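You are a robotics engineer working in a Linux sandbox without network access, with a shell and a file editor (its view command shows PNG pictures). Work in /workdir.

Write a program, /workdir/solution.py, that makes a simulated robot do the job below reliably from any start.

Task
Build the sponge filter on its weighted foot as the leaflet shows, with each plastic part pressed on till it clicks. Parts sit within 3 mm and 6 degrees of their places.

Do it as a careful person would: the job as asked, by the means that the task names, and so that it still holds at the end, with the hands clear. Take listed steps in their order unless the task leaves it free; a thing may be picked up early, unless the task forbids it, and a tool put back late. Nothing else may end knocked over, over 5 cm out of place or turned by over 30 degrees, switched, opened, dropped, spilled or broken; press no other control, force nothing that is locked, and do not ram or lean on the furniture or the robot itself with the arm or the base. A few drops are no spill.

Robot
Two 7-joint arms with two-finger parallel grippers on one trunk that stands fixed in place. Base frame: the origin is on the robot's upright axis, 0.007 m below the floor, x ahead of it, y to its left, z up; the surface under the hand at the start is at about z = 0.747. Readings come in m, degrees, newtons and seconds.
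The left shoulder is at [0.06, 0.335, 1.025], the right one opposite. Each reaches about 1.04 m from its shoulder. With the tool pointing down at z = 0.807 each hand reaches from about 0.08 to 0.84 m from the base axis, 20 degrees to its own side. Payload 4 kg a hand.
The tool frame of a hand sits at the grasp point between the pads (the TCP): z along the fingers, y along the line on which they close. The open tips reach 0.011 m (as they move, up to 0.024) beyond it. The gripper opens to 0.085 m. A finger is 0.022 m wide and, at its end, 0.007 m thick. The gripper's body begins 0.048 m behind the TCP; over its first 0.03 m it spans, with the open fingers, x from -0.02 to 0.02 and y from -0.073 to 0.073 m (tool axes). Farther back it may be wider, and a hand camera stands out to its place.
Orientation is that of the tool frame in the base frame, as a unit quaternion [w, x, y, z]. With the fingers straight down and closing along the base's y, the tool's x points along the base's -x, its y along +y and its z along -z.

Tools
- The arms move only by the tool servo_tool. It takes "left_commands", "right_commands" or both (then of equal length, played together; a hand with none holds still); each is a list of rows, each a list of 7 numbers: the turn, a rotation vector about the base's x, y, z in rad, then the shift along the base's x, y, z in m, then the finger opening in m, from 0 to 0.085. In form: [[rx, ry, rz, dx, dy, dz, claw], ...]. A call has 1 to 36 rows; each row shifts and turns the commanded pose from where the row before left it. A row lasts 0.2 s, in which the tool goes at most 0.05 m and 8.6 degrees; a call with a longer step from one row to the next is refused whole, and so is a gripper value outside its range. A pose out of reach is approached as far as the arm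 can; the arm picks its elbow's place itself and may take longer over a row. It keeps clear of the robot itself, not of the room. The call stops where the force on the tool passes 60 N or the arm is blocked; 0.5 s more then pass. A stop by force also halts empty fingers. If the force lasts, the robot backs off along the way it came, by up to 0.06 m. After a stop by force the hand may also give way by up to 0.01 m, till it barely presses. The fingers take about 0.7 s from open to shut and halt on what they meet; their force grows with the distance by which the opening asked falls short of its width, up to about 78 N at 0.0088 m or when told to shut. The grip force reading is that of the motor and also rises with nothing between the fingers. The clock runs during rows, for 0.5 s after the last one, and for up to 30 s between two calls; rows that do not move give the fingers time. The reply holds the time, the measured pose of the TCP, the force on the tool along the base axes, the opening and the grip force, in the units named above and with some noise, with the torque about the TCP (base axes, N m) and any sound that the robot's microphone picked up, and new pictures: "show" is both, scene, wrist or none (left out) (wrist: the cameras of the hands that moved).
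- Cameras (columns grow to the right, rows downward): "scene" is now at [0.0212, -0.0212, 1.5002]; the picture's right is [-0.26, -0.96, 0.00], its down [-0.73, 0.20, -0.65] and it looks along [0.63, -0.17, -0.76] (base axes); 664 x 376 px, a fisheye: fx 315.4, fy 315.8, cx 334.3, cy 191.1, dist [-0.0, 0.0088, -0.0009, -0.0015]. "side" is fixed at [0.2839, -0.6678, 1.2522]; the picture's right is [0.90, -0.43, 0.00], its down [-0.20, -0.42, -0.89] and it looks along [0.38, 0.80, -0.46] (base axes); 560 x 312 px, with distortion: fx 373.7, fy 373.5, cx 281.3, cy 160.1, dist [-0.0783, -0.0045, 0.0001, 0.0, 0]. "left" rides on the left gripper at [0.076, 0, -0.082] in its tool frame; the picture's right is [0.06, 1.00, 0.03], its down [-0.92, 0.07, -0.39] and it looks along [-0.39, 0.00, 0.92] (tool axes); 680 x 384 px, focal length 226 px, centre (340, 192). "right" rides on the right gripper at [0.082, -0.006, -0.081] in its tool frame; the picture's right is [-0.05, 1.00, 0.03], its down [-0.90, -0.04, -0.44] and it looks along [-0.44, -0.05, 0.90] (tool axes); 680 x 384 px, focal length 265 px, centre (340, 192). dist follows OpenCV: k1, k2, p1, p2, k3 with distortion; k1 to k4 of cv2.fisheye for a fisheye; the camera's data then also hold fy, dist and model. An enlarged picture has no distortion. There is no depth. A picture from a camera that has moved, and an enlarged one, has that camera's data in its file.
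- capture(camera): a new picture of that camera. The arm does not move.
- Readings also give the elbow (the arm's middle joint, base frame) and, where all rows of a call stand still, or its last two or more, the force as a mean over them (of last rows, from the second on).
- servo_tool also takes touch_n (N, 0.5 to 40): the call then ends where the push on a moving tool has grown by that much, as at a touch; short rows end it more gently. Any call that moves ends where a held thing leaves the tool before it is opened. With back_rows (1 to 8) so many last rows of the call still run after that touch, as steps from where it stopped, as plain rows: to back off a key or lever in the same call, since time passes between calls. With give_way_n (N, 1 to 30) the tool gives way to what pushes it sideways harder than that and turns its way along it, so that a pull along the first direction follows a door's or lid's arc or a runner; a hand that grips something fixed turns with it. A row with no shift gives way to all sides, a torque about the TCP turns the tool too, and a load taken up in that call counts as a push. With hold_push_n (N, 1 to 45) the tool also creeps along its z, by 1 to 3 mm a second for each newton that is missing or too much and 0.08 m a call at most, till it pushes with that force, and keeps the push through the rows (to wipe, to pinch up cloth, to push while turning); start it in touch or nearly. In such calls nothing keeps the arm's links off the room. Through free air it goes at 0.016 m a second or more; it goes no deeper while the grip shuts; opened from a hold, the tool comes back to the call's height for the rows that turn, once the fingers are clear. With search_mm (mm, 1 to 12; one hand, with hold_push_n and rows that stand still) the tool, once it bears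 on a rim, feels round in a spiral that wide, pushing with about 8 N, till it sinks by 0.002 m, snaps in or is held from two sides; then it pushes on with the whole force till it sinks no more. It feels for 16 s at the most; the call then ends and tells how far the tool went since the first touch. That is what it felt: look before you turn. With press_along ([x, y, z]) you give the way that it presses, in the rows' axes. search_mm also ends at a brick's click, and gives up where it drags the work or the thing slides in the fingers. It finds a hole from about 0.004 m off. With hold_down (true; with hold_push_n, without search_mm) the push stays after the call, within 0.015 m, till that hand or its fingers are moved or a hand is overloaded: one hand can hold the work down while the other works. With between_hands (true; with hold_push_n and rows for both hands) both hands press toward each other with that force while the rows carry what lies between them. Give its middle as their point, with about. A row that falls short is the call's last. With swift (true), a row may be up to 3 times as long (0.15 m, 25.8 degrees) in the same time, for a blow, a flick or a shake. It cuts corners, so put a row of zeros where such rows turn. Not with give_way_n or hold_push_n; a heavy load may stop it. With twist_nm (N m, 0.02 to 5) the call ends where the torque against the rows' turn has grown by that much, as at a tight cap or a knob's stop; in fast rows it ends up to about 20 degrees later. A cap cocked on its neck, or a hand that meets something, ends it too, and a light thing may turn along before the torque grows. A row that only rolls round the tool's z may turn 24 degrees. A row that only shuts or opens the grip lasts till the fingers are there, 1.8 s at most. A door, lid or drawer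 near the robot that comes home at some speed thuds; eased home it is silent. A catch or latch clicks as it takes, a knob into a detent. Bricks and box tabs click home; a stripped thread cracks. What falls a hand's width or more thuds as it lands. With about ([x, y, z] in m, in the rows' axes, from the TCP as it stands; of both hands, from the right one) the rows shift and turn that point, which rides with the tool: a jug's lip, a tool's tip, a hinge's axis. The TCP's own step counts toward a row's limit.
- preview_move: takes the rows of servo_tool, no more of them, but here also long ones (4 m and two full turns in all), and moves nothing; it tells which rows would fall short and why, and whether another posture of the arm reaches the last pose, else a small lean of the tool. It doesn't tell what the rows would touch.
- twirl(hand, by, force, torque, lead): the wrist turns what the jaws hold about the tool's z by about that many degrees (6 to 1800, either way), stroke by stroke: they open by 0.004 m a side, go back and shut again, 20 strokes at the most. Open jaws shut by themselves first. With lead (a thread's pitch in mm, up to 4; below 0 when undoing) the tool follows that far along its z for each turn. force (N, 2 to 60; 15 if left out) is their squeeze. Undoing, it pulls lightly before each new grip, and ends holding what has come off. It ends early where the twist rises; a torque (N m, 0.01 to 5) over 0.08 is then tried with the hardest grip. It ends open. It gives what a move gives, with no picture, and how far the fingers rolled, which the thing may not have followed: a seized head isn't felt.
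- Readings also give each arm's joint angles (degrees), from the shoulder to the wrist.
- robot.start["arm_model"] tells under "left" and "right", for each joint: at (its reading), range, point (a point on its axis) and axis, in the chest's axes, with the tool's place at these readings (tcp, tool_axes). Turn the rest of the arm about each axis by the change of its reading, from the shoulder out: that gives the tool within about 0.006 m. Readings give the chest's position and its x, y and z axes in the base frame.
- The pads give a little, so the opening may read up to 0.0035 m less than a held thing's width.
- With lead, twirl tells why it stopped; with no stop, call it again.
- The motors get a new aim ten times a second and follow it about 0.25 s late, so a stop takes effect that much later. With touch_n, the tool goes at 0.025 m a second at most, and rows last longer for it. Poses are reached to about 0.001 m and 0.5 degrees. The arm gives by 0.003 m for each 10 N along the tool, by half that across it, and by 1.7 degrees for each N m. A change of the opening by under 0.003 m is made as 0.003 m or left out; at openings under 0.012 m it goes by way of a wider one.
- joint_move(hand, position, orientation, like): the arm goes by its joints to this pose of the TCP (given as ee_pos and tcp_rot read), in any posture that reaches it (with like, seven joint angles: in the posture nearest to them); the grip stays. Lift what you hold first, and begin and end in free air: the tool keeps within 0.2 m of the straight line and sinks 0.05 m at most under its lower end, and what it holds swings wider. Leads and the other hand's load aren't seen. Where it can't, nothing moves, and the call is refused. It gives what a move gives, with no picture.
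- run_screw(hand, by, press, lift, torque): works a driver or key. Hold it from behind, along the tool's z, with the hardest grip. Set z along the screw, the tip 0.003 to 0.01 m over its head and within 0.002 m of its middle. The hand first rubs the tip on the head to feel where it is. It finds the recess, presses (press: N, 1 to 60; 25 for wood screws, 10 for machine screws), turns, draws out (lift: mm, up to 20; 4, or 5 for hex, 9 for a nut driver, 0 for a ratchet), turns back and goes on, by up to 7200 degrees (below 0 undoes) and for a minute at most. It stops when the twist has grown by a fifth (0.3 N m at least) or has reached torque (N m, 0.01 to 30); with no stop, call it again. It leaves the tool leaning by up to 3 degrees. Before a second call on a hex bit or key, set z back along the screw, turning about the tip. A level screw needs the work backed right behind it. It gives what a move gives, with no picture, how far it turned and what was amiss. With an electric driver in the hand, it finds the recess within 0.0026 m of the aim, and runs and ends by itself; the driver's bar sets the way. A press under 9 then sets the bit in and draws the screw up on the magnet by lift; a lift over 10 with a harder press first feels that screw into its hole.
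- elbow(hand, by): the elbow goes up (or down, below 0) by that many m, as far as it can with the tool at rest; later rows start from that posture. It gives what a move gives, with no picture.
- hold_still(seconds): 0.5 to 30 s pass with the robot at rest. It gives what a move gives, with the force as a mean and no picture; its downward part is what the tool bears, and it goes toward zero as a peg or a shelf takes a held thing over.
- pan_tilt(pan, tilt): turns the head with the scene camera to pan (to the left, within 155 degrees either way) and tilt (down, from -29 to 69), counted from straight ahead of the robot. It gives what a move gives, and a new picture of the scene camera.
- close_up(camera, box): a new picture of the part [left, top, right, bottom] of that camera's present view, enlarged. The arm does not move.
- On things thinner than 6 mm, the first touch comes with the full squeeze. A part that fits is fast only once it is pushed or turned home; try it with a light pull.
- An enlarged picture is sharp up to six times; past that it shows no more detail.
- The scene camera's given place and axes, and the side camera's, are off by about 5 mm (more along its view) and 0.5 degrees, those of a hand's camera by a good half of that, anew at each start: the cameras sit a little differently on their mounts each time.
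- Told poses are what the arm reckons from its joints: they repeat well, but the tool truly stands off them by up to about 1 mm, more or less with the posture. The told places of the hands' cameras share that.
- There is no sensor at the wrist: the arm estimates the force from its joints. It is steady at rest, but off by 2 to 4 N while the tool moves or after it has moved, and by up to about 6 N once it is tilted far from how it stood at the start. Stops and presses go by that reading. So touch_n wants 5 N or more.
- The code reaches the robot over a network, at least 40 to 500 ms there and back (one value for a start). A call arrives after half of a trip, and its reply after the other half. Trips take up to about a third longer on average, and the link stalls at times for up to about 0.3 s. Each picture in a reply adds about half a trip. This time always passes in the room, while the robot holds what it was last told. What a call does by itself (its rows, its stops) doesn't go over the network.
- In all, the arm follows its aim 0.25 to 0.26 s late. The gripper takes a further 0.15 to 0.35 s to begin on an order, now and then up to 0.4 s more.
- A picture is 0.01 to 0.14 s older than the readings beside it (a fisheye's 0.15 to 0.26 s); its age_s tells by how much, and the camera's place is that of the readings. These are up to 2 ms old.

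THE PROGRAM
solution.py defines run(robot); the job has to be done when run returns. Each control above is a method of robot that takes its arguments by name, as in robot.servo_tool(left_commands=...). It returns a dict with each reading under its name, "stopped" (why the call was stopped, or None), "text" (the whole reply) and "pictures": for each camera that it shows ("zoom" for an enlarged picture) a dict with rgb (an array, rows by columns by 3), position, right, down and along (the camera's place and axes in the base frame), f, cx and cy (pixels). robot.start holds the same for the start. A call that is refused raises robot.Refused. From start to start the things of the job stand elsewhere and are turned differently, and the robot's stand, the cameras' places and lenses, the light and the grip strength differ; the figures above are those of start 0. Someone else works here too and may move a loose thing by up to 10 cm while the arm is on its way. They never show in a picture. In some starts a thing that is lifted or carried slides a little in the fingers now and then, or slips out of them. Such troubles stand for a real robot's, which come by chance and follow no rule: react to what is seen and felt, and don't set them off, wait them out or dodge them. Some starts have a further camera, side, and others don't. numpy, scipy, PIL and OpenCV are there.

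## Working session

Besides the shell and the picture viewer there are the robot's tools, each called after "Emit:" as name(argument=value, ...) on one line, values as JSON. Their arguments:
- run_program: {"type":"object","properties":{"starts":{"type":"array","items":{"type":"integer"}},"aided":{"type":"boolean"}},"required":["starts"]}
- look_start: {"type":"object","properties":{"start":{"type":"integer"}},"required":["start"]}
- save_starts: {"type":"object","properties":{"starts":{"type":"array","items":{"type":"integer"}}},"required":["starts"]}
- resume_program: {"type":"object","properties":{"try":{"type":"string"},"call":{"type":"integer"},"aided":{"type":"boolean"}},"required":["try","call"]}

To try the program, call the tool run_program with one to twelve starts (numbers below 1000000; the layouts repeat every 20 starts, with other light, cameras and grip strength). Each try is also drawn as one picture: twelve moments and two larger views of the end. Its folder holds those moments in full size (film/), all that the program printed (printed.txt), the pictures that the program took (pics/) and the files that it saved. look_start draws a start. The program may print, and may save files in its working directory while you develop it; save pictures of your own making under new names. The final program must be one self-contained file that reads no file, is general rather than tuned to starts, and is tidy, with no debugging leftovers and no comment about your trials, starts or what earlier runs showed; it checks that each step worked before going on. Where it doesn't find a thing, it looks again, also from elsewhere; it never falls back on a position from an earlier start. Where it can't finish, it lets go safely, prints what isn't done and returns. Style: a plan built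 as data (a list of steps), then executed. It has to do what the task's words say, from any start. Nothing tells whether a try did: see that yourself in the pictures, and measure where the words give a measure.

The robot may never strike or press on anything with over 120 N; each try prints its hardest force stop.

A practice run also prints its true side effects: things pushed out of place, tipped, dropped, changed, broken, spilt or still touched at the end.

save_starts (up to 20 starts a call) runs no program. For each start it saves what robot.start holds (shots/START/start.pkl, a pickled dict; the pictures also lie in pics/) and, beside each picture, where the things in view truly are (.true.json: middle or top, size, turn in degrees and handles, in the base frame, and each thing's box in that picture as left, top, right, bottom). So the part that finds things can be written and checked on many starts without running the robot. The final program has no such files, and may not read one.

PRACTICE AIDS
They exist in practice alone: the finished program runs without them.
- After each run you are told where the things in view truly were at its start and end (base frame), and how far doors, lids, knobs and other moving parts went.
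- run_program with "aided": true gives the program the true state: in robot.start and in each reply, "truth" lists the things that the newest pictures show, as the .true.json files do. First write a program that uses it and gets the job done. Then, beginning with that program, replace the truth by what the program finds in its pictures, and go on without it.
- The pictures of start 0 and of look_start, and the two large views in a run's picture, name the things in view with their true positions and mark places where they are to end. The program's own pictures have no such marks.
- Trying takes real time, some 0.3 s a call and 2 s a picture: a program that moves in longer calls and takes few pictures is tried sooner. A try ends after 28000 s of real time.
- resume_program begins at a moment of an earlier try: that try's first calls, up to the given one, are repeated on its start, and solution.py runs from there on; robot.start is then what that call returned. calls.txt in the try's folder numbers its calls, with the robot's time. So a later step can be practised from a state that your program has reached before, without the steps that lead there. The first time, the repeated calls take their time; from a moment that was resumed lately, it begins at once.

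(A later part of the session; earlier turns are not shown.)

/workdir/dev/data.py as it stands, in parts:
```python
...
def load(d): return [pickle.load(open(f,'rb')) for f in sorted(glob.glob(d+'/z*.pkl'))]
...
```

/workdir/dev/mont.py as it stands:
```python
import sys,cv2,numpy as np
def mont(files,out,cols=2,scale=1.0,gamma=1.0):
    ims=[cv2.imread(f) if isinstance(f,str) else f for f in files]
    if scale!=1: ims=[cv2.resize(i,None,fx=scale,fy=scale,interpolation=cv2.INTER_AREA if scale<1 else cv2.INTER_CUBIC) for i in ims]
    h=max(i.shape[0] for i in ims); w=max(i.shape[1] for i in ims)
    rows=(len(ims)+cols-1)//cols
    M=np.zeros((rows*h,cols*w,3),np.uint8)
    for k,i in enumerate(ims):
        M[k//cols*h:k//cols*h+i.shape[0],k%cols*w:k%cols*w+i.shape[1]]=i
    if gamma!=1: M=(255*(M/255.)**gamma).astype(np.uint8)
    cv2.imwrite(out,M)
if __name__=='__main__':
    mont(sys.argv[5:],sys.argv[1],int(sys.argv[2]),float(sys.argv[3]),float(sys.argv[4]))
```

```bash
cd /workdir; ls runs/020_start5 | head -30; ls runs/020_start5 | wc -l; ls runs/020_start9 | grep -v '^d[0-9]'; cat runs/020_start9/printed.txt | tail -20; ls shots | head -50; cat shots/5/pics/*scene.true.json | head -60
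```

```text
calls.txt
d001_map.jpg
d002_meas_weighted_foot.jpg
d003_map.jpg
d004_meas_slotted_core.jpg
d005_meas_board.jpg
d006_scene.pkl
d007_again.jpg
d008_again.jpg
d009_at_slotted_core.jpg
d010_at_slotted_core.jpg
d011_at_slotted_core.jpg
d012_map.jpg
d013_meas_ceramic_ring.jpg
d014_meas_board.jpg
d015_scene.pkl
d016_again.jpg
d017_again.jpg
d018_at_ceramic_ring.jpg
d019_at_ceramic_ring.jpg
d020_at_ceramic_ring.jpg
d021_map.jpg
d022_meas_coarse_sponge.jpg
d023_meas_board.jpg
d024_scene.pkl
d025_again.jpg
d026_again.jpg
d027_at_coarse_sponge.jpg
d028_at_coarse_sponge.jpg
d029_at_coarse_sponge.jpg
95
calls.txt
film
film.png
log.txt
pics
printed.txt
solution.py
The slotted core is home.
The ceramic ring is home.
The coarse sponge is home.
The fine sponge is home.
The air stone is home.
The sponge cap is home.
The lift tube is home.
The outlet spout is home.
Setback: the air inlet does not go home.
Setback: the air inlet does not go home.
Setback: the air inlet does not go home.
Setback: the air inlet does not go home.
Setback: the air inlet does not go home.
Stopped, as the air inlet does not go home. Not put on: air inlet.
0
1
10
100
101
102
103
104
105
106
107
108
109
11
110
111
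112
113
114
115
116
117
118
119
12
13
14
15
16
17
18
19
2
3
4
5
6
7
8
9
{"time_s": 0.0, "things": [{"name": "weighted filter foot", "centre": [0.676, -0.086, 0.747], "size": [0.09, 0.09, 0.028], "yaw": 21.0, "tilt": 0, "foot_top_z": [0.733, 0.761], "box": [261, 198, 287, 220]}, {"name": "ceramic ring", "centre": [0.628, 0.18, 0.752], "size": [0.057, 0.057, 0.02], "yaw": 38.0, "tilt": 0, "foot_top_z": [0.742, 0.762], "box": [189, 226, 207, 245]}, {"name": "coarse sponge", "centre": [0.857, 0.219, 0.76], "size": [0.057, 0.057, 0.036], "yaw": -74.0, "tilt": 0, "foot_top_z": [0.742, 0.778], "box": [183, 181, 194, 197]}, {"name": "fine sponge", "centre": [0.724, 0.161, 0.756], "size": [0.057, 0.057, 0.028], "yaw": 2.0, "tilt": 0, "foot_top_z": [0.742, 0.77], "box": [193, 202, 211, 221]}, {"name": "air stone", "centre": [0.736, -0.353, 0.748], "size": [0.012, 0.012, 0.03], "yaw": -155.0, "tilt": 0, "foot_top_z": [0.733, 0.763]}, {"name": "slotted core", "centre": [0.744, -0.265, 0.792], "size": [0.022, 0.022, 0.1], "yaw": 29.0, "tilt": 0, "foot_top_z": [0.742, 0.842], "box": [314, 161, 321, 185]}, {"name": "sponge cap", "centre": [0.606, -0.311, 0.763], "size": [0.046, 0.046, 0.042], "yaw": 54.0, "tilt": 0, "foot_top_z": [0.742, 0.784], "box": [336, 198, 349, 213]}, {"name": "lift tube", "centre": [0.753, -0.179, 0.752], "size": [0.02, 0.02, 0.056], "yaw": -171.0, "tilt": 90, "foot_top_z": [0.742, 0.762], "box": [286, 180, 303, 190]}, {"name": "outlet spout", "centre": [0.676, -0.266, 0.754], "size": [0.042, 0.027, 0.04], "yaw": 120.0, "tilt": 90, "foot_top_z": [0.736, 0.771], "box": [318, 189, 333, 199]}, {"name": "air inlet", "centre": [0.577, -0.151, 0.741], "size": [0.016, 0.016, 0.026], "yaw": -109.0, "tilt": 90, "foot_top_z": [0.733, 0.749]}, {"name": "tube board", "centre":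 [0.659, -0.247, 0.741], "size": [0.16, 0.21, 0.017], "yaw": -85.0, "tilt": 0, "foot_top_z": [0.733, 0.75], "box": [290, 176, 354, 232]}, {"name": "teal t-shirt", "centre": [0.687, -0.538, 0.768], "corners": [[0.581, -0.486, 0.735], [0.721, -0.632, 0.792], [0.782, -0.559, 0.764], [0.695, -0.414, 0.738]], "top_z": 0.835, "own_corners": [[0.7, -0.602, 0.734], [0.663, -0.543, 0.734], [0.719, -0.437, 0.734], [0.731, -0.522, 0.734]], "lies_open": 0.17, "neck": [0.712, -0.527, 0.809], "box": [358, 153, 414, 203]}, {"name": "sponge board", "centre": [0.75, 0.194, 0.737], "size": [0.16, 0.21, 0.009], "yaw": -116.0, "tilt": 0, "foot_top_z": [0.733, 0.742], "box": [162, 188, 225, 239]}]}
```

```bash
cd /workdir; dev/L 020_start5 ' jm | pr | follow True| map | pegs | measured |calib|offsets|again 0.[5-9]' | sed -n '/===== lift tube/,$p' | cut -c1-220 | head -70
```

```text
 706.7 ===== lift tube
 743.3 GRASP lift tube right cost 2.5 w 20/34 in tool [-32. -0. 16.9] pick tilt 0 roll 0 place tilt 90 hd 50 0.4s 60
 766.3 check gap 19.5 of 20.0 asked 17.0 F 16
 786.6 held 0.78 sup [70. 80.] d [-0.3 0.4 -0.5] [-0.1 0.1 -0.] rel [-0. 0.2 175.9] TRUE[0. 1. 176.] 178  d063
 792.5 held 0.79 sup [66. 82.] d [-0.1 0.6 -0.4] [-0.1 0. -0.] rel [-0.6 0.4 146.8] TRUE[0. 0. 147.] 180  d064
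 800.7 pressed 9.0 of 9.0
 808.5 ! servo_tool None heard snap
 809.7 pressed 4.6 of 7.2
 813.7 INSPECT 0.71 sup [70. 75.] d [-0.5 0.3 -0.4] [-0.1 0.5 1.5] rel [0.1 -0.3 133.] TRUE[0. 0. 133.] 180  d065
 813.7 ===== outlet spout
 852.7 GRASP outlet spout right cost 5.6 w 27/41 in tool [1. -0. 14.4] pick tilt 8 roll -4 place tilt 83 hd 45 0.2s 69
 878.5 check gap 26.5 of 27.0 asked 22.0 F 34
 901.1 held 0.69 sup [67. 72.] d [0.1 1.2 -0.3] [1.7 -1.6 0.1] rel [0.8 1. 225.4] TRUE[-3. 7. 225.] 2  d072
 907.4 held 0.69 sup [72. 72.] d [-0.6 0.7 0.1] [-0. 0. 0.1] rel [-0.7 -0.3 193.7] TRUE[-4. 6. 194.] 0  d073
 916.3 pressed 9.7 of 9.0
 928.8 ! servo_tool stopped in row 2 (right hand): the arm was blocked; the comm heard None
 930.0 pressed 4.9 of 8.8
 934.2 INSPECT 0.66 sup [68. 71.] d [-0.3 -0.1 -0.3] [0.4 0.3 0.3] rel [0.7 -0.7 179.] TRUE[-3. 6. 179.] 0  d074
 934.2 PUSH outlet spout
 956.5 ! servo_tool stopped in row 2 (right hand): the arm was blocked; the comm heard None
 957.8 pressed 4.0 of 11.0
 959.1 INSPECT 0.66 sup [72. 69.] d [-0.3 0.4 -0.1] [0.4 0.3 0.3] rel [0.6 -0.2 179.3] TRUE[-3. 6. 179.] 0  d075
 959.1 PUSH outlet spout
 977.2 ! servo_tool stopped in row 2 (right hand): the arm was blocked; the comm heard None
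 978.4 pressed 3.9 of 11.3
 979.6 INSPECT 0.65 sup [71. 69.] d [-0.3 0.4 -0.1] [0.4 0.3 0.4] rel [0.6 -0.1 179.3] TRUE[-3. 6. 179.] 0  d076
 979.6 SETBACK the outlet spout does not go home
 989.0 INSPECT 0.66 sup [71. 69.] d [-0.2 0.2 -0.3] [0.2 0.4 0.5] rel [1.1 -0.4 178.9] TRUE[-3. 6. 179.] 0  d077
 989.0 PUSH outlet spout
1011.1 ! servo_tool stopped in row 2 (right hand): the arm was blocked; the comm heard None
1012.3 pressed 4.2 of 10.9
1013.5 INSPECT 0.64 sup [72. 67.] d [-0.3 0.4 -0.1] [0.4 0.2 0.3] rel [0.6 -0.1 179.3] TRUE[-3. 6. 179.] 0  d078
1013.5 PUSH outlet spout
1031.3 ! servo_tool stopped in row 2 (right hand): the arm was blocked; the comm heard None
1032.5 pressed 4.2 of 11.3
1033.8 INSPECT 0.65 sup [73. 68.] d [-0.4 0.5 0.3] [0.4 0.2 0.4] rel [0.6 -0. 179.3] TRUE[-3. 6. 179.] 0  d079
1033.8 SETBACK the outlet spout does not go home
1042.9 INSPECT 0.67 sup [71. 71.] d [-0.2 0.2 -0.3] [0.2 0.3 0.5] rel [1.1 -0.3 178.9] TRUE[-3. 6. 179.] 0  d080
1042.9 PUSH outlet spout
1065.5 ! servo_tool stopped in row 2 (right hand): the arm was blocked; the comm heard None
1066.7 pressed 4.9 of 10.9
1067.9 INSPECT 0.65 sup [73. 68.] d [-0.4 0.6 -0.] [0.4 0.2 0.3] rel [0.5 0.1 179.3] TRUE[-3. 6. 179.] 0  d081
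1067.9 PUSH outlet spout
1086.5 ! servo_tool stopped in row 2 (right hand): the arm was blocked; the comm heard None
1087.7 pressed 4.9 of 11.3
1088.9 INSPECT 0.65 sup [74. 68.] d [-0.3 0.7 -0.1] [0.4 0.2 0.2] rel [0.6 0.1 179.3] TRUE[-3. 6. 179.] 0  d082
1088.9 SETBACK the outlet spout does not go home
1098.5 INSPECT 0.67 sup [72. 70.] d [-0.2 0.4 -0.3] [0.2 0.3 0.4] rel [1.1 -0.2 178.8] TRUE[-3. 6. 179.] 0  d083
1098.5 PUSH outlet spout
1120.8 ! servo_tool stopped in row 2 (right hand): the arm was blocked; the comm heard None
1122.0 pressed 4.0 of 10.8
1123.2 INSPECT 0.64 sup [68. 67.] d [-0.5 0.7 0.5] [0.4 0.2 0.7] rel [0.6 0.2 179.4] TRUE[-3. 6. 179.] 0  d084
1123.2 PUSH outlet spout
1141.8 ! servo_tool stopped in row 2 (right hand): the arm was blocked; the comm heard None
1143.0 pressed 4.8 of 11.4
1144.2 INSPECT 0.64 sup [72. 67.] d [-0.6 0.8 0.4] [0.4 0.2 0.6] rel [0.4 0.3 179.3] TRUE[-3. 6. 179.] 0  d085
1144.2 SETBACK the outlet spout does not go home
1153.7 INSPECT 0.66 sup [71. 70.] d [-0.7 -0.3 0.1] [0.2 0.3 0.1] rel [1. -0.2 178.8] TRUE[-3. 6. 179.] 0  d086
1153.7 PUSH outlet spout
1176.2 ! servo_tool stopped in row 2 (right hand): the arm was blocked; the comm heard None
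1177.4 pressed 3.9 of 10.8
1178.6 INSPECT 0.66 sup [70. 69.] d [-0.5 0.8 0.3] [0.5 0.2 0.8] rel [0.5 0.2 179.3] TRUE[-3. 6. 179.] 0  d087
1178.6 PUSH outlet spout
1196.3 ! servo_tool stopped in row 2 (right hand): the arm was blocked; the comm heard None
1197.5 pressed 3.7 of 11.3
1198.7 INSPECT 0.64 sup [69. 68.] d [-0.6 0.8 0.3] [0.4 0.2 0.7] rel [0.5 0.2 179.2] TRUE[-3. 6. 179.] 0  d088
1198.7 SETBACK the outlet spout does not go home
1223.7 END real 1727 cpu 197
```

```bash
cd /workdir; for s in 2 9; do dev/L 020_start$s ' jm | pr | follow True| map | pegs | measured |calib|offsets|again 0.[5-9]' | sed -n '/===== lift tube/,/===== air inlet/p' | cut -c1-200; done; python3 - <<'E'
import json,glob
for s in list(range(20))+list(range(100,120)):
    T={}
    for f in glob.glob(f'shots/{s}/pics/*.true.json'):
        for t in json.load(open(f))['things']: T[t['name']]=t
    g=lambda n: (int(T[n]['yaw']),T[n]['tilt']) if n in T else None
    print(s,'foot',g('weighted filter foot'),'tube',g('lift tube'),'board',g('tube board'),'spout',g('outlet spout'),'stone',g('air stone'))
E
```

```text
1204.2 ===== lift tube
1249.7 GRASP lift tube left cost 4.2 w 20/34 in tool [-25.1 -0. 24.6] pick tilt 14 roll 0 place tilt 75 hd -60 0.5s 82
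1273.5 check gap 19.6 of 20.0 asked 17.0 F 14
1293.8 held 0.72 sup [69. 76.] d [0. 0.6 -0.2] [0.6 0.3 0.] rel [-0.3 -1.7 177.3] TRUE[0. -2. 177.] 1  d085
1305.7 held 0.70 sup [65. 73.] d [-0.4 -0.3 0.2] [0. 0. 0.] rel [0.2 -0.6 147.1] TRUE[0. -1. 147.] 0  d086
1319.3 pressed 9.6 of 9.0
1333.8 ! servo_tool None heard snap
1335.4 pressed 4.6 of 7.0
1340.5 INSPECT 0.65 sup [69. 68.] d [0.2 0.1 -0.7] [-0. -0.1 -0.3] rel [0. 0. 133.] TRUE[0. 0. 133.] 0  d087
1340.5 ===== outlet spout
1391.7 GRASP outlet spout left cost 4.7 w 27/41 in tool [2.5 0. 17.8] pick tilt 35 roll -4 place tilt 55 hd -55 0.4s 91
1419.1 check gap 26.2 of 27.0 asked 22.0 F 31
1423.2 SETBACK joint_move was refused: it found no way there; nothing moved
1423.2 SETBACK joint_move was refused: it found no way there; nothing moved
1430.8 SETBACK joint_move was refused: it found no way there; nothing moved
1430.8 SETBACK joint_move was refused: it found no way there; nothing moved
1449.1 held 0.74 sup [69. 76.] d [-0.1 -0.2 -0.2] [0.1 -0.3 0.] rel [-0.3 -1.3 224.7] TRUE[7. 2. 224.] 2  d094
1461.6 held 0.76 sup [73. 77.] d [0.3 -0.1 -0.3] [-0. 0.1 -0.1] rel [-1. -0.1 192.6] TRUE[6. 3. 192.] 0  d095
1475.8 pressed 9.2 of 9.0
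1492.2 ! servo_tool stopped in row 2 (left hand): the arm was blocked; the comma heard snap
1493.7 pressed 4.2 of 9.9
1498.7 INSPECT 0.74 sup [71. 76.] d [-0.2 -0.1 0.2] [0. -0. -4.3] rel [-0.4 -0.4 179.8] TRUE[7. 3. 179.] 0  d096
1498.7 PUSH outlet spout
1538.9 ! servo_tool stopped in row 3 (right hand): the arm was blocked; the comm heard None
1540.4 pressed 5.1 of 11.8
1542.0 INSPECT 0.72 sup [81. 73.] d [0.1 -0.4 -0.2] [-0.1 0.1 -3.3] rel [0.1 -0.3 179.3] TRUE[7. 3. 179.] 0  d097
1542.0 PUSH outlet spout
1570.0 ! servo_tool stopped in row 4 (right hand): the arm was blocked; the comm heard None
1571.6 pressed 4.1 of 11.3
1573.3 INSPECT 0.73 sup [80. 75.] d [0.1 -0.4 -0.2] [-0.2 0.1 -3.6] rel [0.1 -0.2 179.3] TRUE[7. 3. 179.] 0  d098
1573.3 SETBACK the outlet spout does not go home
1587.6 INSPECT 0.75 sup [77. 77.] d [-0.6 0.7 0.1] [0.1 -0.1 -3.6] rel [-0.2 -0. 179.3] TRUE[7. 3. 179.] 0  d099
1587.6 PUSH outlet spout
1621.0 ! servo_tool stopped in row 3 (right hand): the arm was blocked; the comm heard None
1622.6 pressed 4.7 of 11.3
1624.2 INSPECT 0.73 sup [82. 75.] d [0.1 -0.4 -0.3] [-0.1 0.1 -3.7] rel [0.1 -0.3 179.2] TRUE[7. 3. 179.] 0  d100
1624.2 PUSH outlet spout
1652.3 ! servo_tool stopped in row 3 (right hand): the arm was blocked; the comm heard None
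1653.9 pressed 4.0 of 11.2
1655.5 INSPECT 0.72 sup [81. 74.] d [-0. -0.1 -0.5] [-0.1 0.1 -3.9] rel [0. -0.2 179.3] TRUE[7. 3. 179.] 0  d101
1655.5 SETBACK the outlet spout does not go home
1669.6 INSPECT 0.64 sup [78. 66.] d [-0.9 1.2 0.8] [0.1 -0. 1.3] rel [-0.2 -0. 179.3] TRUE[7. 3. 179.] 0  d102
1669.6 PUSH outlet spout
1704.4 ! servo_tool stopped in row 4 (right hand): the arm was blocked; the comm heard None
1705.9 pressed 4.8 of 11.3
1707.5 INSPECT 0.73 sup [80. 75.] d [-0. -0.3 -0.2] [-0.2 0.1 -3.9] rel [0. -0.2 179.3] TRUE[7. 3. 179.] 0  d103
1707.5 PUSH outlet spout
1735.2 ! servo_tool stopped in row 4 (right hand): the arm was blocked; the comm heard None
1736.7 pressed 4.5 of 11.3
1738.3 INSPECT 0.74 sup [81. 76.] d [-0. -0.2 -0.1] [-0.1 0.1 -4.1] rel [-0. -0.1 179.5] TRUE[7. 3. 179.] 0  d104
1738.3 SETBACK the outlet spout does not go home
1752.7 INSPECT 0.63 sup [78. 65.] d [-0.7 0.9 0.6] [0.2 -0. 2.4] rel [0.1 -0.3 179.1] TRUE[7. 3. 179.] 0  d105
1752.7 PUSH outlet spout
1786.9 ! servo_tool stopped in row 3 (right hand): the arm was blocked; the comm heard None
1788.5 pressed 4.1 of 11.1
1790.1 INSPECT 0.74 sup [82. 76.] d [-0. -0.1 -0.1] [-0.2 0. -4.4] rel [-0. -0. 179.5] TRUE[7. 3. 179.] 0  d106
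1790.1 PUSH outlet spout
1817.5 ! servo_tool stopped in row 3 (right hand): the arm was blocked; the comm heard None
1819.0 pressed 4.7 of 11.5
1820.6 INSPECT 0.74 sup [82. 76.] d [-0. -0.1 -0.1] [-0.1 0.1 -4.4] rel [0. -0.1 179.5] TRUE[7. 3. 179.] 0  d107
1820.6 SETBACK the outlet spout does not go home
1834.8 INSPECT 0.64 sup [78. 67.] d [-0.5 0.6 0.] [-0. -0.1 1.6] rel [-0.1 -0.2 179.2] TRUE[7. 3. 179.] 0  d108
1834.8 PUSH outlet spout
1869.4 ! servo_tool stopped in row 3 (right hand): the arm was blocked; the comm heard None
1871.0 pressed 3.5 of 11.2
1873.3 INSPECT 0.72 sup [80. 73.] d [-0.1 -0. -0.1] [-0.1 0.1 -4.4] rel [-0.1 0. 179.5] TRUE[7. 3. 179.] 0  d109
1873.3 PUSH outlet spout
1900.8 ! servo_tool stopped in row 3 (right hand): the arm was blocked; the comm heard None
1902.4 pressed 3.6 of 11.5
1903.9 INSPECT 0.72 sup [80. 74.] d [-0.1 -0.1 -0.1] [-0.2 0.1 -4.5] rel [-0.1 -0. 179.4] TRUE[7. 3. 179.] 0  d110
1903.9 SETBACK the outlet spout does not go home
1935.3 END real 2354 cpu 238
 693.6 ===== lift tube
 731.0 GRASP lift tube left cost 6.2 w 20/34 in tool [-28.3 -0. 51.2] pick tilt 45 roll 0 place tilt 45 hd -50 0.5s 69
 755.4 check gap 20.0 of 20.0 asked 17.0 F 16
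 755.4 SETBACK joint_move was refused: it found no way there; nothing moved
 774.2 held 0.82 sup [63. 86.] d [-0.8 1.4 -0.4] [0.7 0.9 -0.] rel [1.1 -0.6 175.9] TRUE[1. 0. 176.] 1  d072
 779.9 held 0.81 sup [68. 86.] d [-0.2 0.8 -1.1] [-0.2 -0.2 -0.] rel [-0.2 1. 147.3] TRUE[0. 1. 148.] 0  d073
 788.0 pressed 9.1 of 9.0
 798.9 ! servo_tool None heard snap
 800.1 pressed 4.3 of 7.7
 804.1 INSPECT 0.63 sup [71. 65.] d [-0.1 0.5 -1.4] [-0.3 0. -0.3] rel [0.2 0.2 132.9] TRUE[0. 0. 133.] 0  d074
 804.1 ===== outlet spout
 844.3 GRASP outlet spout right cost 6.0 w 42/56 in tool [-24. 7.3 16.9] pick tilt 11 roll 11 place tilt 90 hd 50 0.5s 78
 866.6 check gap 41.5 of 41.6 asked 36.6 F 23
 891.1 held 0.68 sup [65. 72.] d [-0.8 0.7 -0.5] [0.4 -0.3 -0.3] rel [-1.6 -2. 222.3] TRUE[-8. 4. 223.] 1  d081
 897.4 held 0.67 sup [73. 71.] d [0.2 0. -0.5] [0.5 -0.4 -0.3] rel [-2.5 -3.3 193.2] TRUE[-9. 3. 194.] 1  d082
 901.5 held 0.75 sup [66. 71.] d [-0. -0.5 -1.] [0. -0.1 -0.1] rel [0.7 0.3 192.6] TRUE[-6. 6. 194.] 0  d083
 911.1 pressed 5.3 of 9.0
 911.1 SETBACK the outlet spout catches on the rim
 913.3 held 0.67 sup [64. 71.] d [-0.7 0. -0.4] [-0.1 0.1 -0.2] rel [-0. -0.3 222.9] TRUE[-7. 6. 224.] 0  d084
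 919.5 held 0.74 sup [67. 72.] d [-0.8 -0.2 -0.3] [-0. -0.1 0.1] rel [-0.4 0.9 192.9] TRUE[-7. 7. 194.] 0  d085
 928.0 pressed 9.5 of 9.0
 931.2 ! servo_tool None heard snap
 932.3 pressed 4.6 of 9.7
 936.3 INSPECT 0.65 sup [69. 71.] d [-1.4 -0.1 0.5] [0.5 0.4 -3.6] rel [0.2 -0.7 180.] TRUE[-6. 5. 179.] 0  d086
 936.3 PUSH outlet spout
 958.0 ! servo_tool stopped in row 2 (right hand): the arm was blocked; the comm heard None
 959.2 pressed 4.8 of 12.0
 960.2 INSPECT 0.65 sup [85. 70.] d [-0.3 -3.5 -12.6] [0.5 0.1 68.1] rel [0.3 -1.2 178.4] TRUE[-6. 5. 179.] 0  d087
 960.2 ===== air inlet
0 foot (95, 0) tube (-17, 90) board (-80, 0) spout (-5, 130) stone (71, 0)
1 foot (178, 0) tube (22, 90) board (-88, 0) spout (-15, 90) stone (-100, 0)
2 foot (-105, 0) tube (-89, 90) board (-93, 0) spout (-90, 90) stone (-45, 0)
3 foot (-63, 0) tube (111, 90) board (-97, 0) spout (139, 90) stone (-26, 0)
4 foot (-132, 0) tube (-58, 90) board (-103, 0) spout (-177, 90) stone (72, 0)
5 foot (21, 0) tube (-171, 90) board (-85, 0) spout (120, 90) stone (-155, 0)
6 foot (-114, 0) tube (33, 90) board (-117, 0) spout (-144, 90) stone (84, 0)
7 foot (-73, 0) tube (140, 90) board (-95, 0) spout (-129, 90) stone (51, 0)
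8 foot (-139, 0) tube (-54, 90) board None spout (-33, 91) stone (-108, 0)
9 foot (140, 0) tube (120, 90) board (-78, 0) spout (-11, 90) stone (26, 0)
10 foot (26, 0) tube (143, 90) board (-112, 0) spout (167, 90) stone (91, 0)
11 foot (158, 0) tube (-63, 90) board (-99, 0) spout (5, 90) stone (0, 0)
12 foot (144, 0) tube (-149, 90) board (-93, 0) spout (-50, 90) stone (-76, 0)
13 foot (170, 0) tube (48, 90) board (-99, 0) spout (-75, 90) stone (-59, 0)
14 foot (48, 0) tube (-17, 90) board (-75, 0) spout (136, 90) stone (-10, 0)
15 foot (-4, 0) tube (92, 90) board (-99, 0) spout (109, 90) stone (39, 0)
16 foot (-45, 0) tube (65, 90) board (-61, 0) spout (93, 90) stone (152, 0)
17 foot (172, 0) tube (-176, 90) board (-89, 0) spout (67, 90) stone (41, 0)
18 foot (-100, 0) tube (-98, 90) board (-100, 0) spout (-5, 115) stone (28, 0)
19 foot (-156, 0) tube (80, 90) board (-71, 0) spout (-170, 90) stone (-69, 0)
100 foot (95, 0) tube (-14, 90) board (-80, 0) spout (14, 90) stone (71, 0)
101 foot (178, 0) tube (22, 90) board (-88, 0) spout (-15, 90) stone (-100, 0)
102 foot (-105, 0) tube (-89, 90) board (-93, 0) spout (-90, 90) stone (-45, 0)
103 foot (-63, 0) tube (-93, 90) board (-97, 0) spout (139, 90) stone (-26, 0)
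104 foot (-132, 0) tube (-67, 90) board (-103, 0) spout (-176, 90) stone (72, 0)
105 foot (21, 0) tube (-173, 90) board (-85, 0) spout (121, 90) stone (-155, 0)
106 foot (-114, 0) tube (34, 90) board (-117, 0) spout (-139, 90) stone (84, 0)
107 foot (-73, 0) tube (142, 90) board (-95, 0) spout (-129, 90) stone (51, 0)
108 foot (-139, 0) tube (-54, 90) board (-64, 0) spout (-33, 91) stone (-108, 0)
109 foot (140, 0) tube (-2, 90) board None spout (-11, 90) stone (26, 0)
110 foot (26, 0) tube (146, 90) board (-112, 0) spout (167, 90) stone (91, 0)
111 foot (158, 0) tube (-63, 90) board None spout (5, 90) stone (0, 0)
112 foot (144, 0) tube (-149, 90) board (-93, 0) spout (-58, 90) stone (-76, 0)
113 foot (170, 0) tube (45, 90) board (-99, 0) spout (-94, 90) stone (-59, 0)
114 foot (48, 0) tube (-17, 90) board (-75, 0) spout (136, 90) stone (-10, 0)
115 foot (-4, 0) tube (92, 90) board (-99, 0) spout (109, 90) stone (39, 0)
116 foot (-45, 0) tube (65, 90) board (-61, 0) spout (85, 90) stone (152, 0)
117 foot (172, 0) tube (-166, 90) board (-89, 0) spout (67, 90) stone (41, 0)
118 foot (-100, 0) tube (-91, 90) board (-100, 0) spout (-15, 108) stone (28, 0)
119 foot (-156, 0) tube (65, 90) board (-71, 0) spout (-175, 90) stone (-69, 0)
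```

View /workdir/runs/020_start9/film.png

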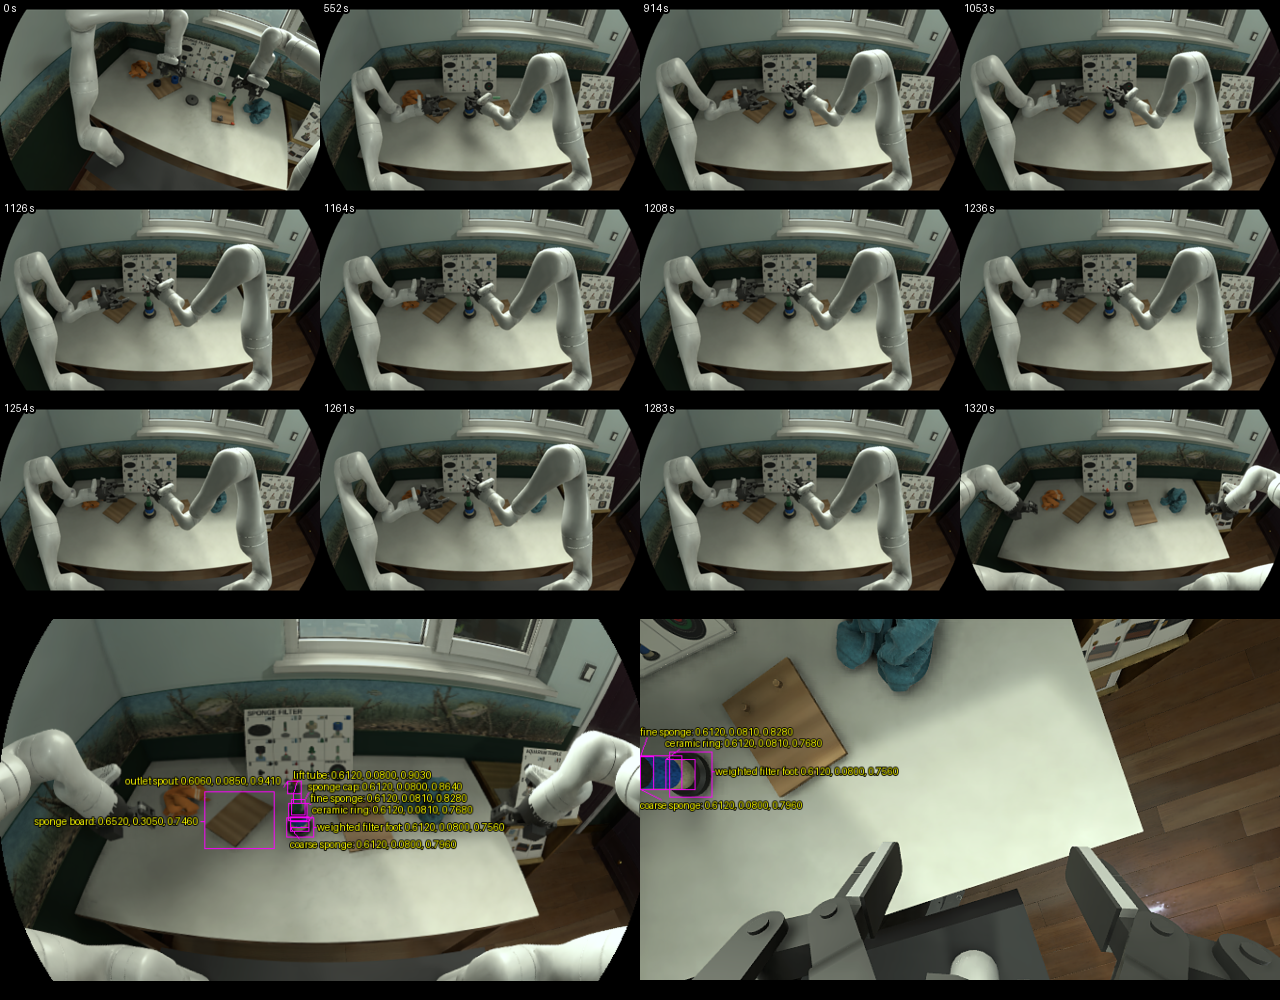

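```bash
cd /workdir; ls runs/020_start5/pics | wc -l; ls runs/020_start5/pics | tail -5; grep -n "close_up" runs/020_start5/calls.txt | awk '$2>700 && $2<815' | head -40; sed -n 1,5p runs/020_start5/calls.txt; du -sh runs; df -h /workdir | tail -1
```

```text
978
993_scene.png
994_zoom.json
994_zoom.png
995_zoom.json
995_zoom.png
532:532 707.1 s close_up
533:533 707.4 s close_up
536:536 707.9 s close_up
537:537 708.1 s close_up
544:544 725.4 s close_up
545:545 725.5 s close_up
546:546 725.8 s close_up
549:549 734.4 s close_up
553:553 743.5 s close_up
559:559 759.2 s close_up
563:563 762.7 s close_up
576:576 787.0 s close_up
577:577 787.4 s close_up
579:579 787.8 s close_up
582:582 788.2 s close_up
583:583 788.4 s close_up
587:587 792.8 s close_up
590:590 793.2 s close_up
591:591 793.4 s close_up
613:613 814.3 s close_up
614:614 814.6 s close_up
1 3.3 s joint_move
2 6.5 s joint_move
3 6.6 s capture
4 6.8 s close_up
5 6.9 s close_up
2.5G	runs
/dev/vda        252G  4.3G   77G   6% /
```

```bash
cd /workdir; ls runs/020_start5/pics | grep -E '^(5[45678][0-9])_' | grep png | tr '\n' ' '; mkdir -p v; python3 dev/mont.py v/a.png 2 1 0.8 runs/020_start5/d061_again.jpg runs/020_start5/d062_again.jpg runs/020_start9/d070_again.jpg runs/020_start9/d071_again.jpg runs/020_start2/d083_again.jpg runs/020_start2/d084_again.jpg
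```

```text
540_zoom.png 566_right.png 567_scene.png 568_zoom.png 569_zoom.png 570_right.png 571_scene.png 572_zoom.png 573_zoom.png 579_scene.png 580_zoom.png 581_zoom.png 582_zoom.png 584_right.png 585_zoom.png 588_right.png 589_zoom.png 
```

View /workdir/v/a.png

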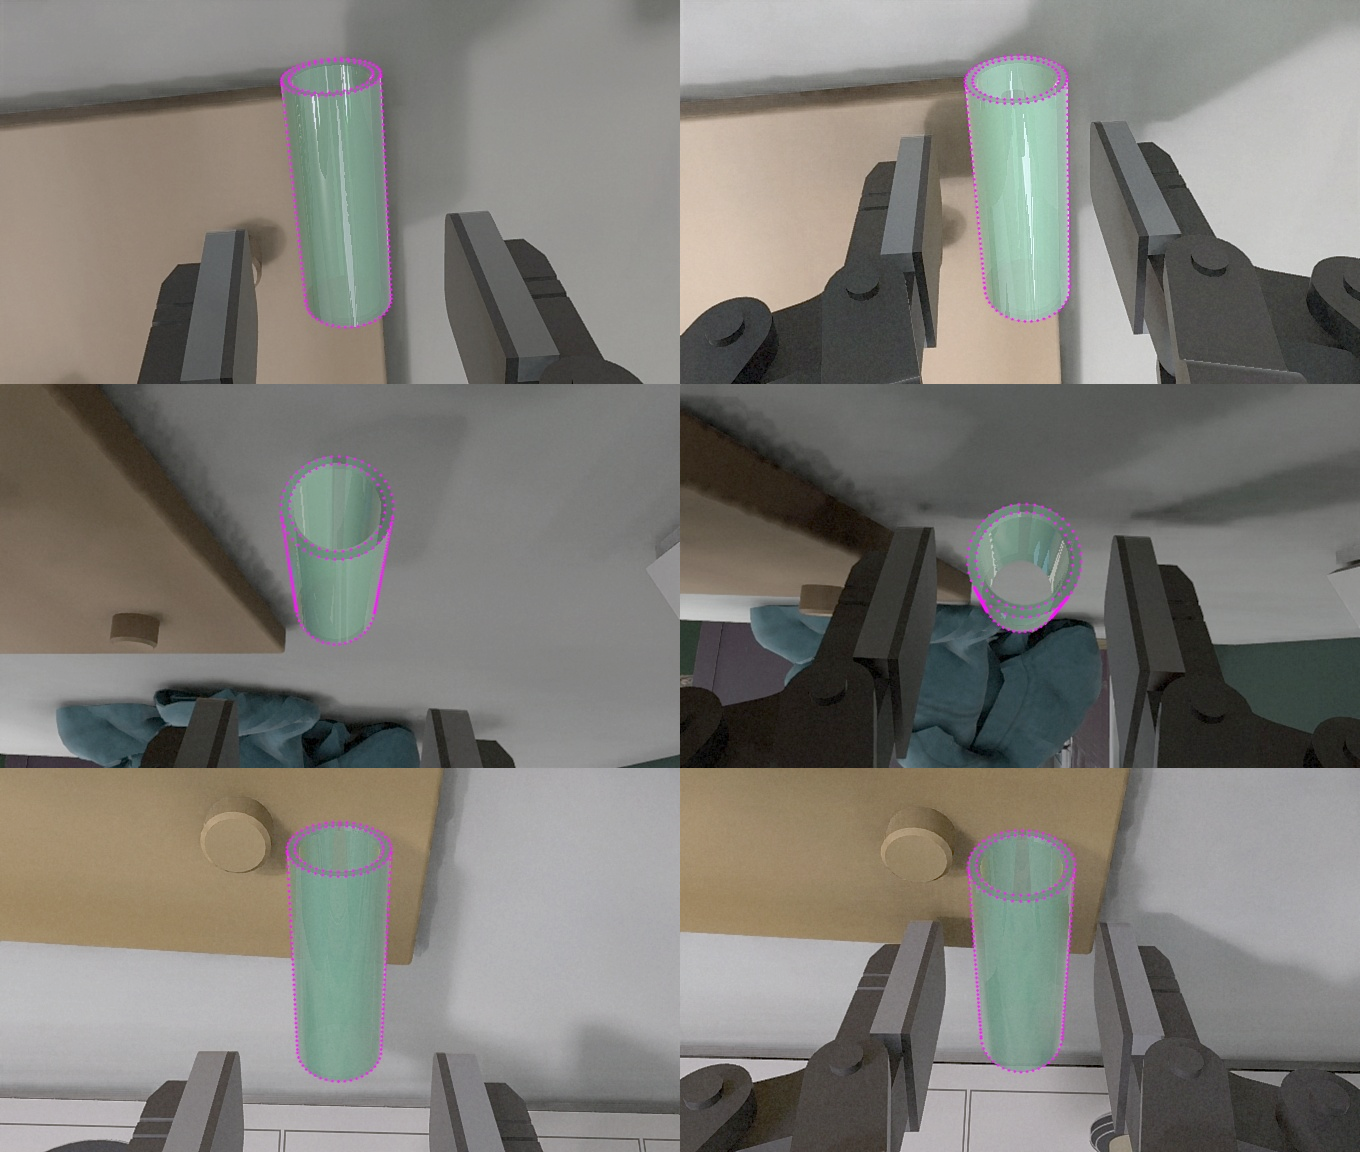

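```bash
cd /workdir; cat runs/020_*/log.txt runs/01[789]_*/log.txt | grep "check gap" | awk '{print $6,$8,$4,$10}' | sort -n | uniq | awk '{k=$1" "$2; a[k]=a[k]" "$3"/"$4} END{for(k in a) print k":"a[k]}' | sort -n; dev/L 020_start3 ' jm | pr | follow True| map | pegs | measured |calib|offsets' | head -32 | cut -c1-180; cat dev/probe_head.py dev/ed.py dev/build.sh
```

```text
12.0 7.0: 11.5/21 11.5/34 11.7/34 12.0/37
16.0 11.0: 15.5/28
20.0 17.0: 19.5/16 19.6/14 20.0/16
21.6 16.6: 21.5/23 21.5/37 21.7/28 21.9/27 22.0/36 22.1/44
27.0 22.0: 26.2/31 26.5/34
30.0 26.0: 25.5/4 26.2/3 26.5/2
41.6 36.6: 41.5/23
57.0 54.0: 53.4/0 55.2/4 55.3/3 55.4/3 56.2/16 56.3/22 56.7/14
57.0 54.7: 52.8/1 53.0/1 53.2/1 53.4/1 55.1/0 55.1/1 55.3/0 55.3/1 55.4/1 55.6/1 56.0/0
#### 020_start3
 62.3 ===== slotted core
 86.8 GRASP slotted core right cost 0.5 w 22/36 in tool [-48. -0. 35.2] pick tilt 65 roll -0 place tilt 65 hd 45 0.8s 6
 107.4 again 0.66 [-0.5 -0.4 0.3] err[-0.7 0.9 0.2] tilt 0.1/0 d007
 112.8 again 0.70 [-0.3 -0.1 -0.3] err[-1. 0.8 -0.1] tilt 0.2/0 d008
 116.9 check gap 21.9 of 21.6 asked 16.6 F 27
 133.2 held 0.65 sup [67. 71.] d [-0.2 0.6 -0.] [0.2 -0.2 0.] rel [0.6 2.2 61.9] TRUE[2. 1. 63.] 0  d009
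 140.2 held 0.68 sup [75. 72.] d [-0.7 0.8 0.3] [-0.2 0.3 0.] rel [-1.4 -0.2 33.7] TRUE[1. -2. 33.] 1  d010
 145.1 held 0.69 sup [74. 73.] d [-1. 0.1 0.6] [-0.5 0.5 -0.] rel [0.1 -0.2 31.8] TRUE[2. -2. 31.] 0  d011
 155.3 pressed 2.6 of 9.0
 155.3 SETBACK the slotted core catches on the rim
 156.6 held 0.66 sup [67. 70.] d [0. 1. -0.1] [0.4 -0.4 0.] rel [0.9 0.8 58.5] TRUE[3. -1. 59.] 0  d012
 163.7 held 0.69 sup [74. 73.] d [-1. 0.8 0.4] [-0.4 0.5 0.] rel [0. -0.5 33.3] TRUE[2. -2. 33.] 0  d013
 168.7 held 0.68 sup [74. 71.] d [-1. 0.4 0.6] [-0.6 0.5 -0.] rel [0.2 0.3 32.1] TRUE[2. -1. 32.] 0  d014
 179.1 pressed 4.8 of 9.0
 179.1 SETBACK the slotted core catches on the rim
 181.2 held 0.62 sup [68. 74.] d [-0.9 0.7 0.6] [-0.2 0.3 0.] rel [-0.4 0.6 61.9] TRUE[2. -1. 62.] 0  d015
 188.4 held 0.68 sup [74. 64.] d [0.7 2.8 1.3] [1.1 -1. 0.] rel [-1.1 -2.2 29.7] TRUE[1. -4. 29.] 10  d016
 193.8 held 0.69 sup [75. 73.] d [0. 0.5 1.1] [0.1 -0.6 0.] rel [-0. -0.1 31.] TRUE[2. -2. 30.] 0  d017
 204.0 pressed 5.1 of 9.0
 204.0 SETBACK the slotted core catches on the rim
 213.6 ! servo_tool stopped in row 7 (right hand): the force on the tool changed heard None
 214.8 ! servo_tool stopped in row 3 (right hand): the force on the tool changed heard None
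 222.2 INSPECT NONE 0.16 sup [21.] d [-0.7 -1.3 0.4] [-0.9 0.7 -0.] rel [-2. -3.6 15.9] TRUE[347. -436. -39.] 90  d018
 261.0 GRASP none slotted core 0.1s 21
 261.0 GRASP none slotted core 0.1s 22
 261.0 SETBACK there is no room to take the slotted core
 293.7 GRASP none slotted core 0.1s 25
 293.7 GRASP none slotted core 0.1s 26
 293.7 SETBACK there is no room to take the slotted core
 326.3 GRASP none slotted core 0.1s 29
 326.3 GRASP none slotted core 0.1s 30
import pickle,glob,sys
st=pickle.load(open('/workdir/shots/%s/start.pkl'%sys.argv[1],'rb'))
import numpy as np
def plain(o):
    if isinstance(o,dict): return {k:plain(v) for k,v in o.items() if k!='rgb'}
    if isinstance(o,(list,tuple,np.ndarray)): return [plain(v) for v in o]
    return o.item() if hasattr(o,'item') else o
keep=plain({k:st[k] for k in ('arm_model','chest axes','chest position','pictures')})
s="\n\n\n".join(open(f).read().strip("\n") for f in sorted(glob.glob('/workdir/dev/src/*.py')))+"\n"
open('/workdir/solution.py','w').write(s+"\nKEEP=%r\n"%keep+open(sys.argv[2]).read())
import glob
def sub(k,a,b,n=1):
    f=glob.glob('/workdir/dev/src/%s*'%k)[0] if str(k)[0].isdigit() else k; s=open(f).read(); assert s.count(a)==n,(f,a,s.count(a)); open(f,'w').write(s.replace(a,b))
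def cut(k,a,b,new):
    f=glob.glob('/workdir/dev/src/%s*'%k)[0] if str(k)[0].isdigit() else k; s=open(f).read(); assert s.count(a)==1,(a,s.count(a)); i=s.index(a); j=s.index(b,i) if b else len(s); open(f,'w').write(s[:i]+new+s[j:])
#!/bin/bash
cd /workdir
python3 - "$1" <<'P'
import glob,sys
s="\n\n\n".join(open(f).read().strip("\n") for f in sorted(glob.glob('dev/src/*.py')))+"\n"
if sys.argv[1]!='final': s+=open('dev/debug.py').read()
compile(s,'solution.py','exec'); open('solution.py','w').write(s); print(s.count("\n"),'lines')
P
```

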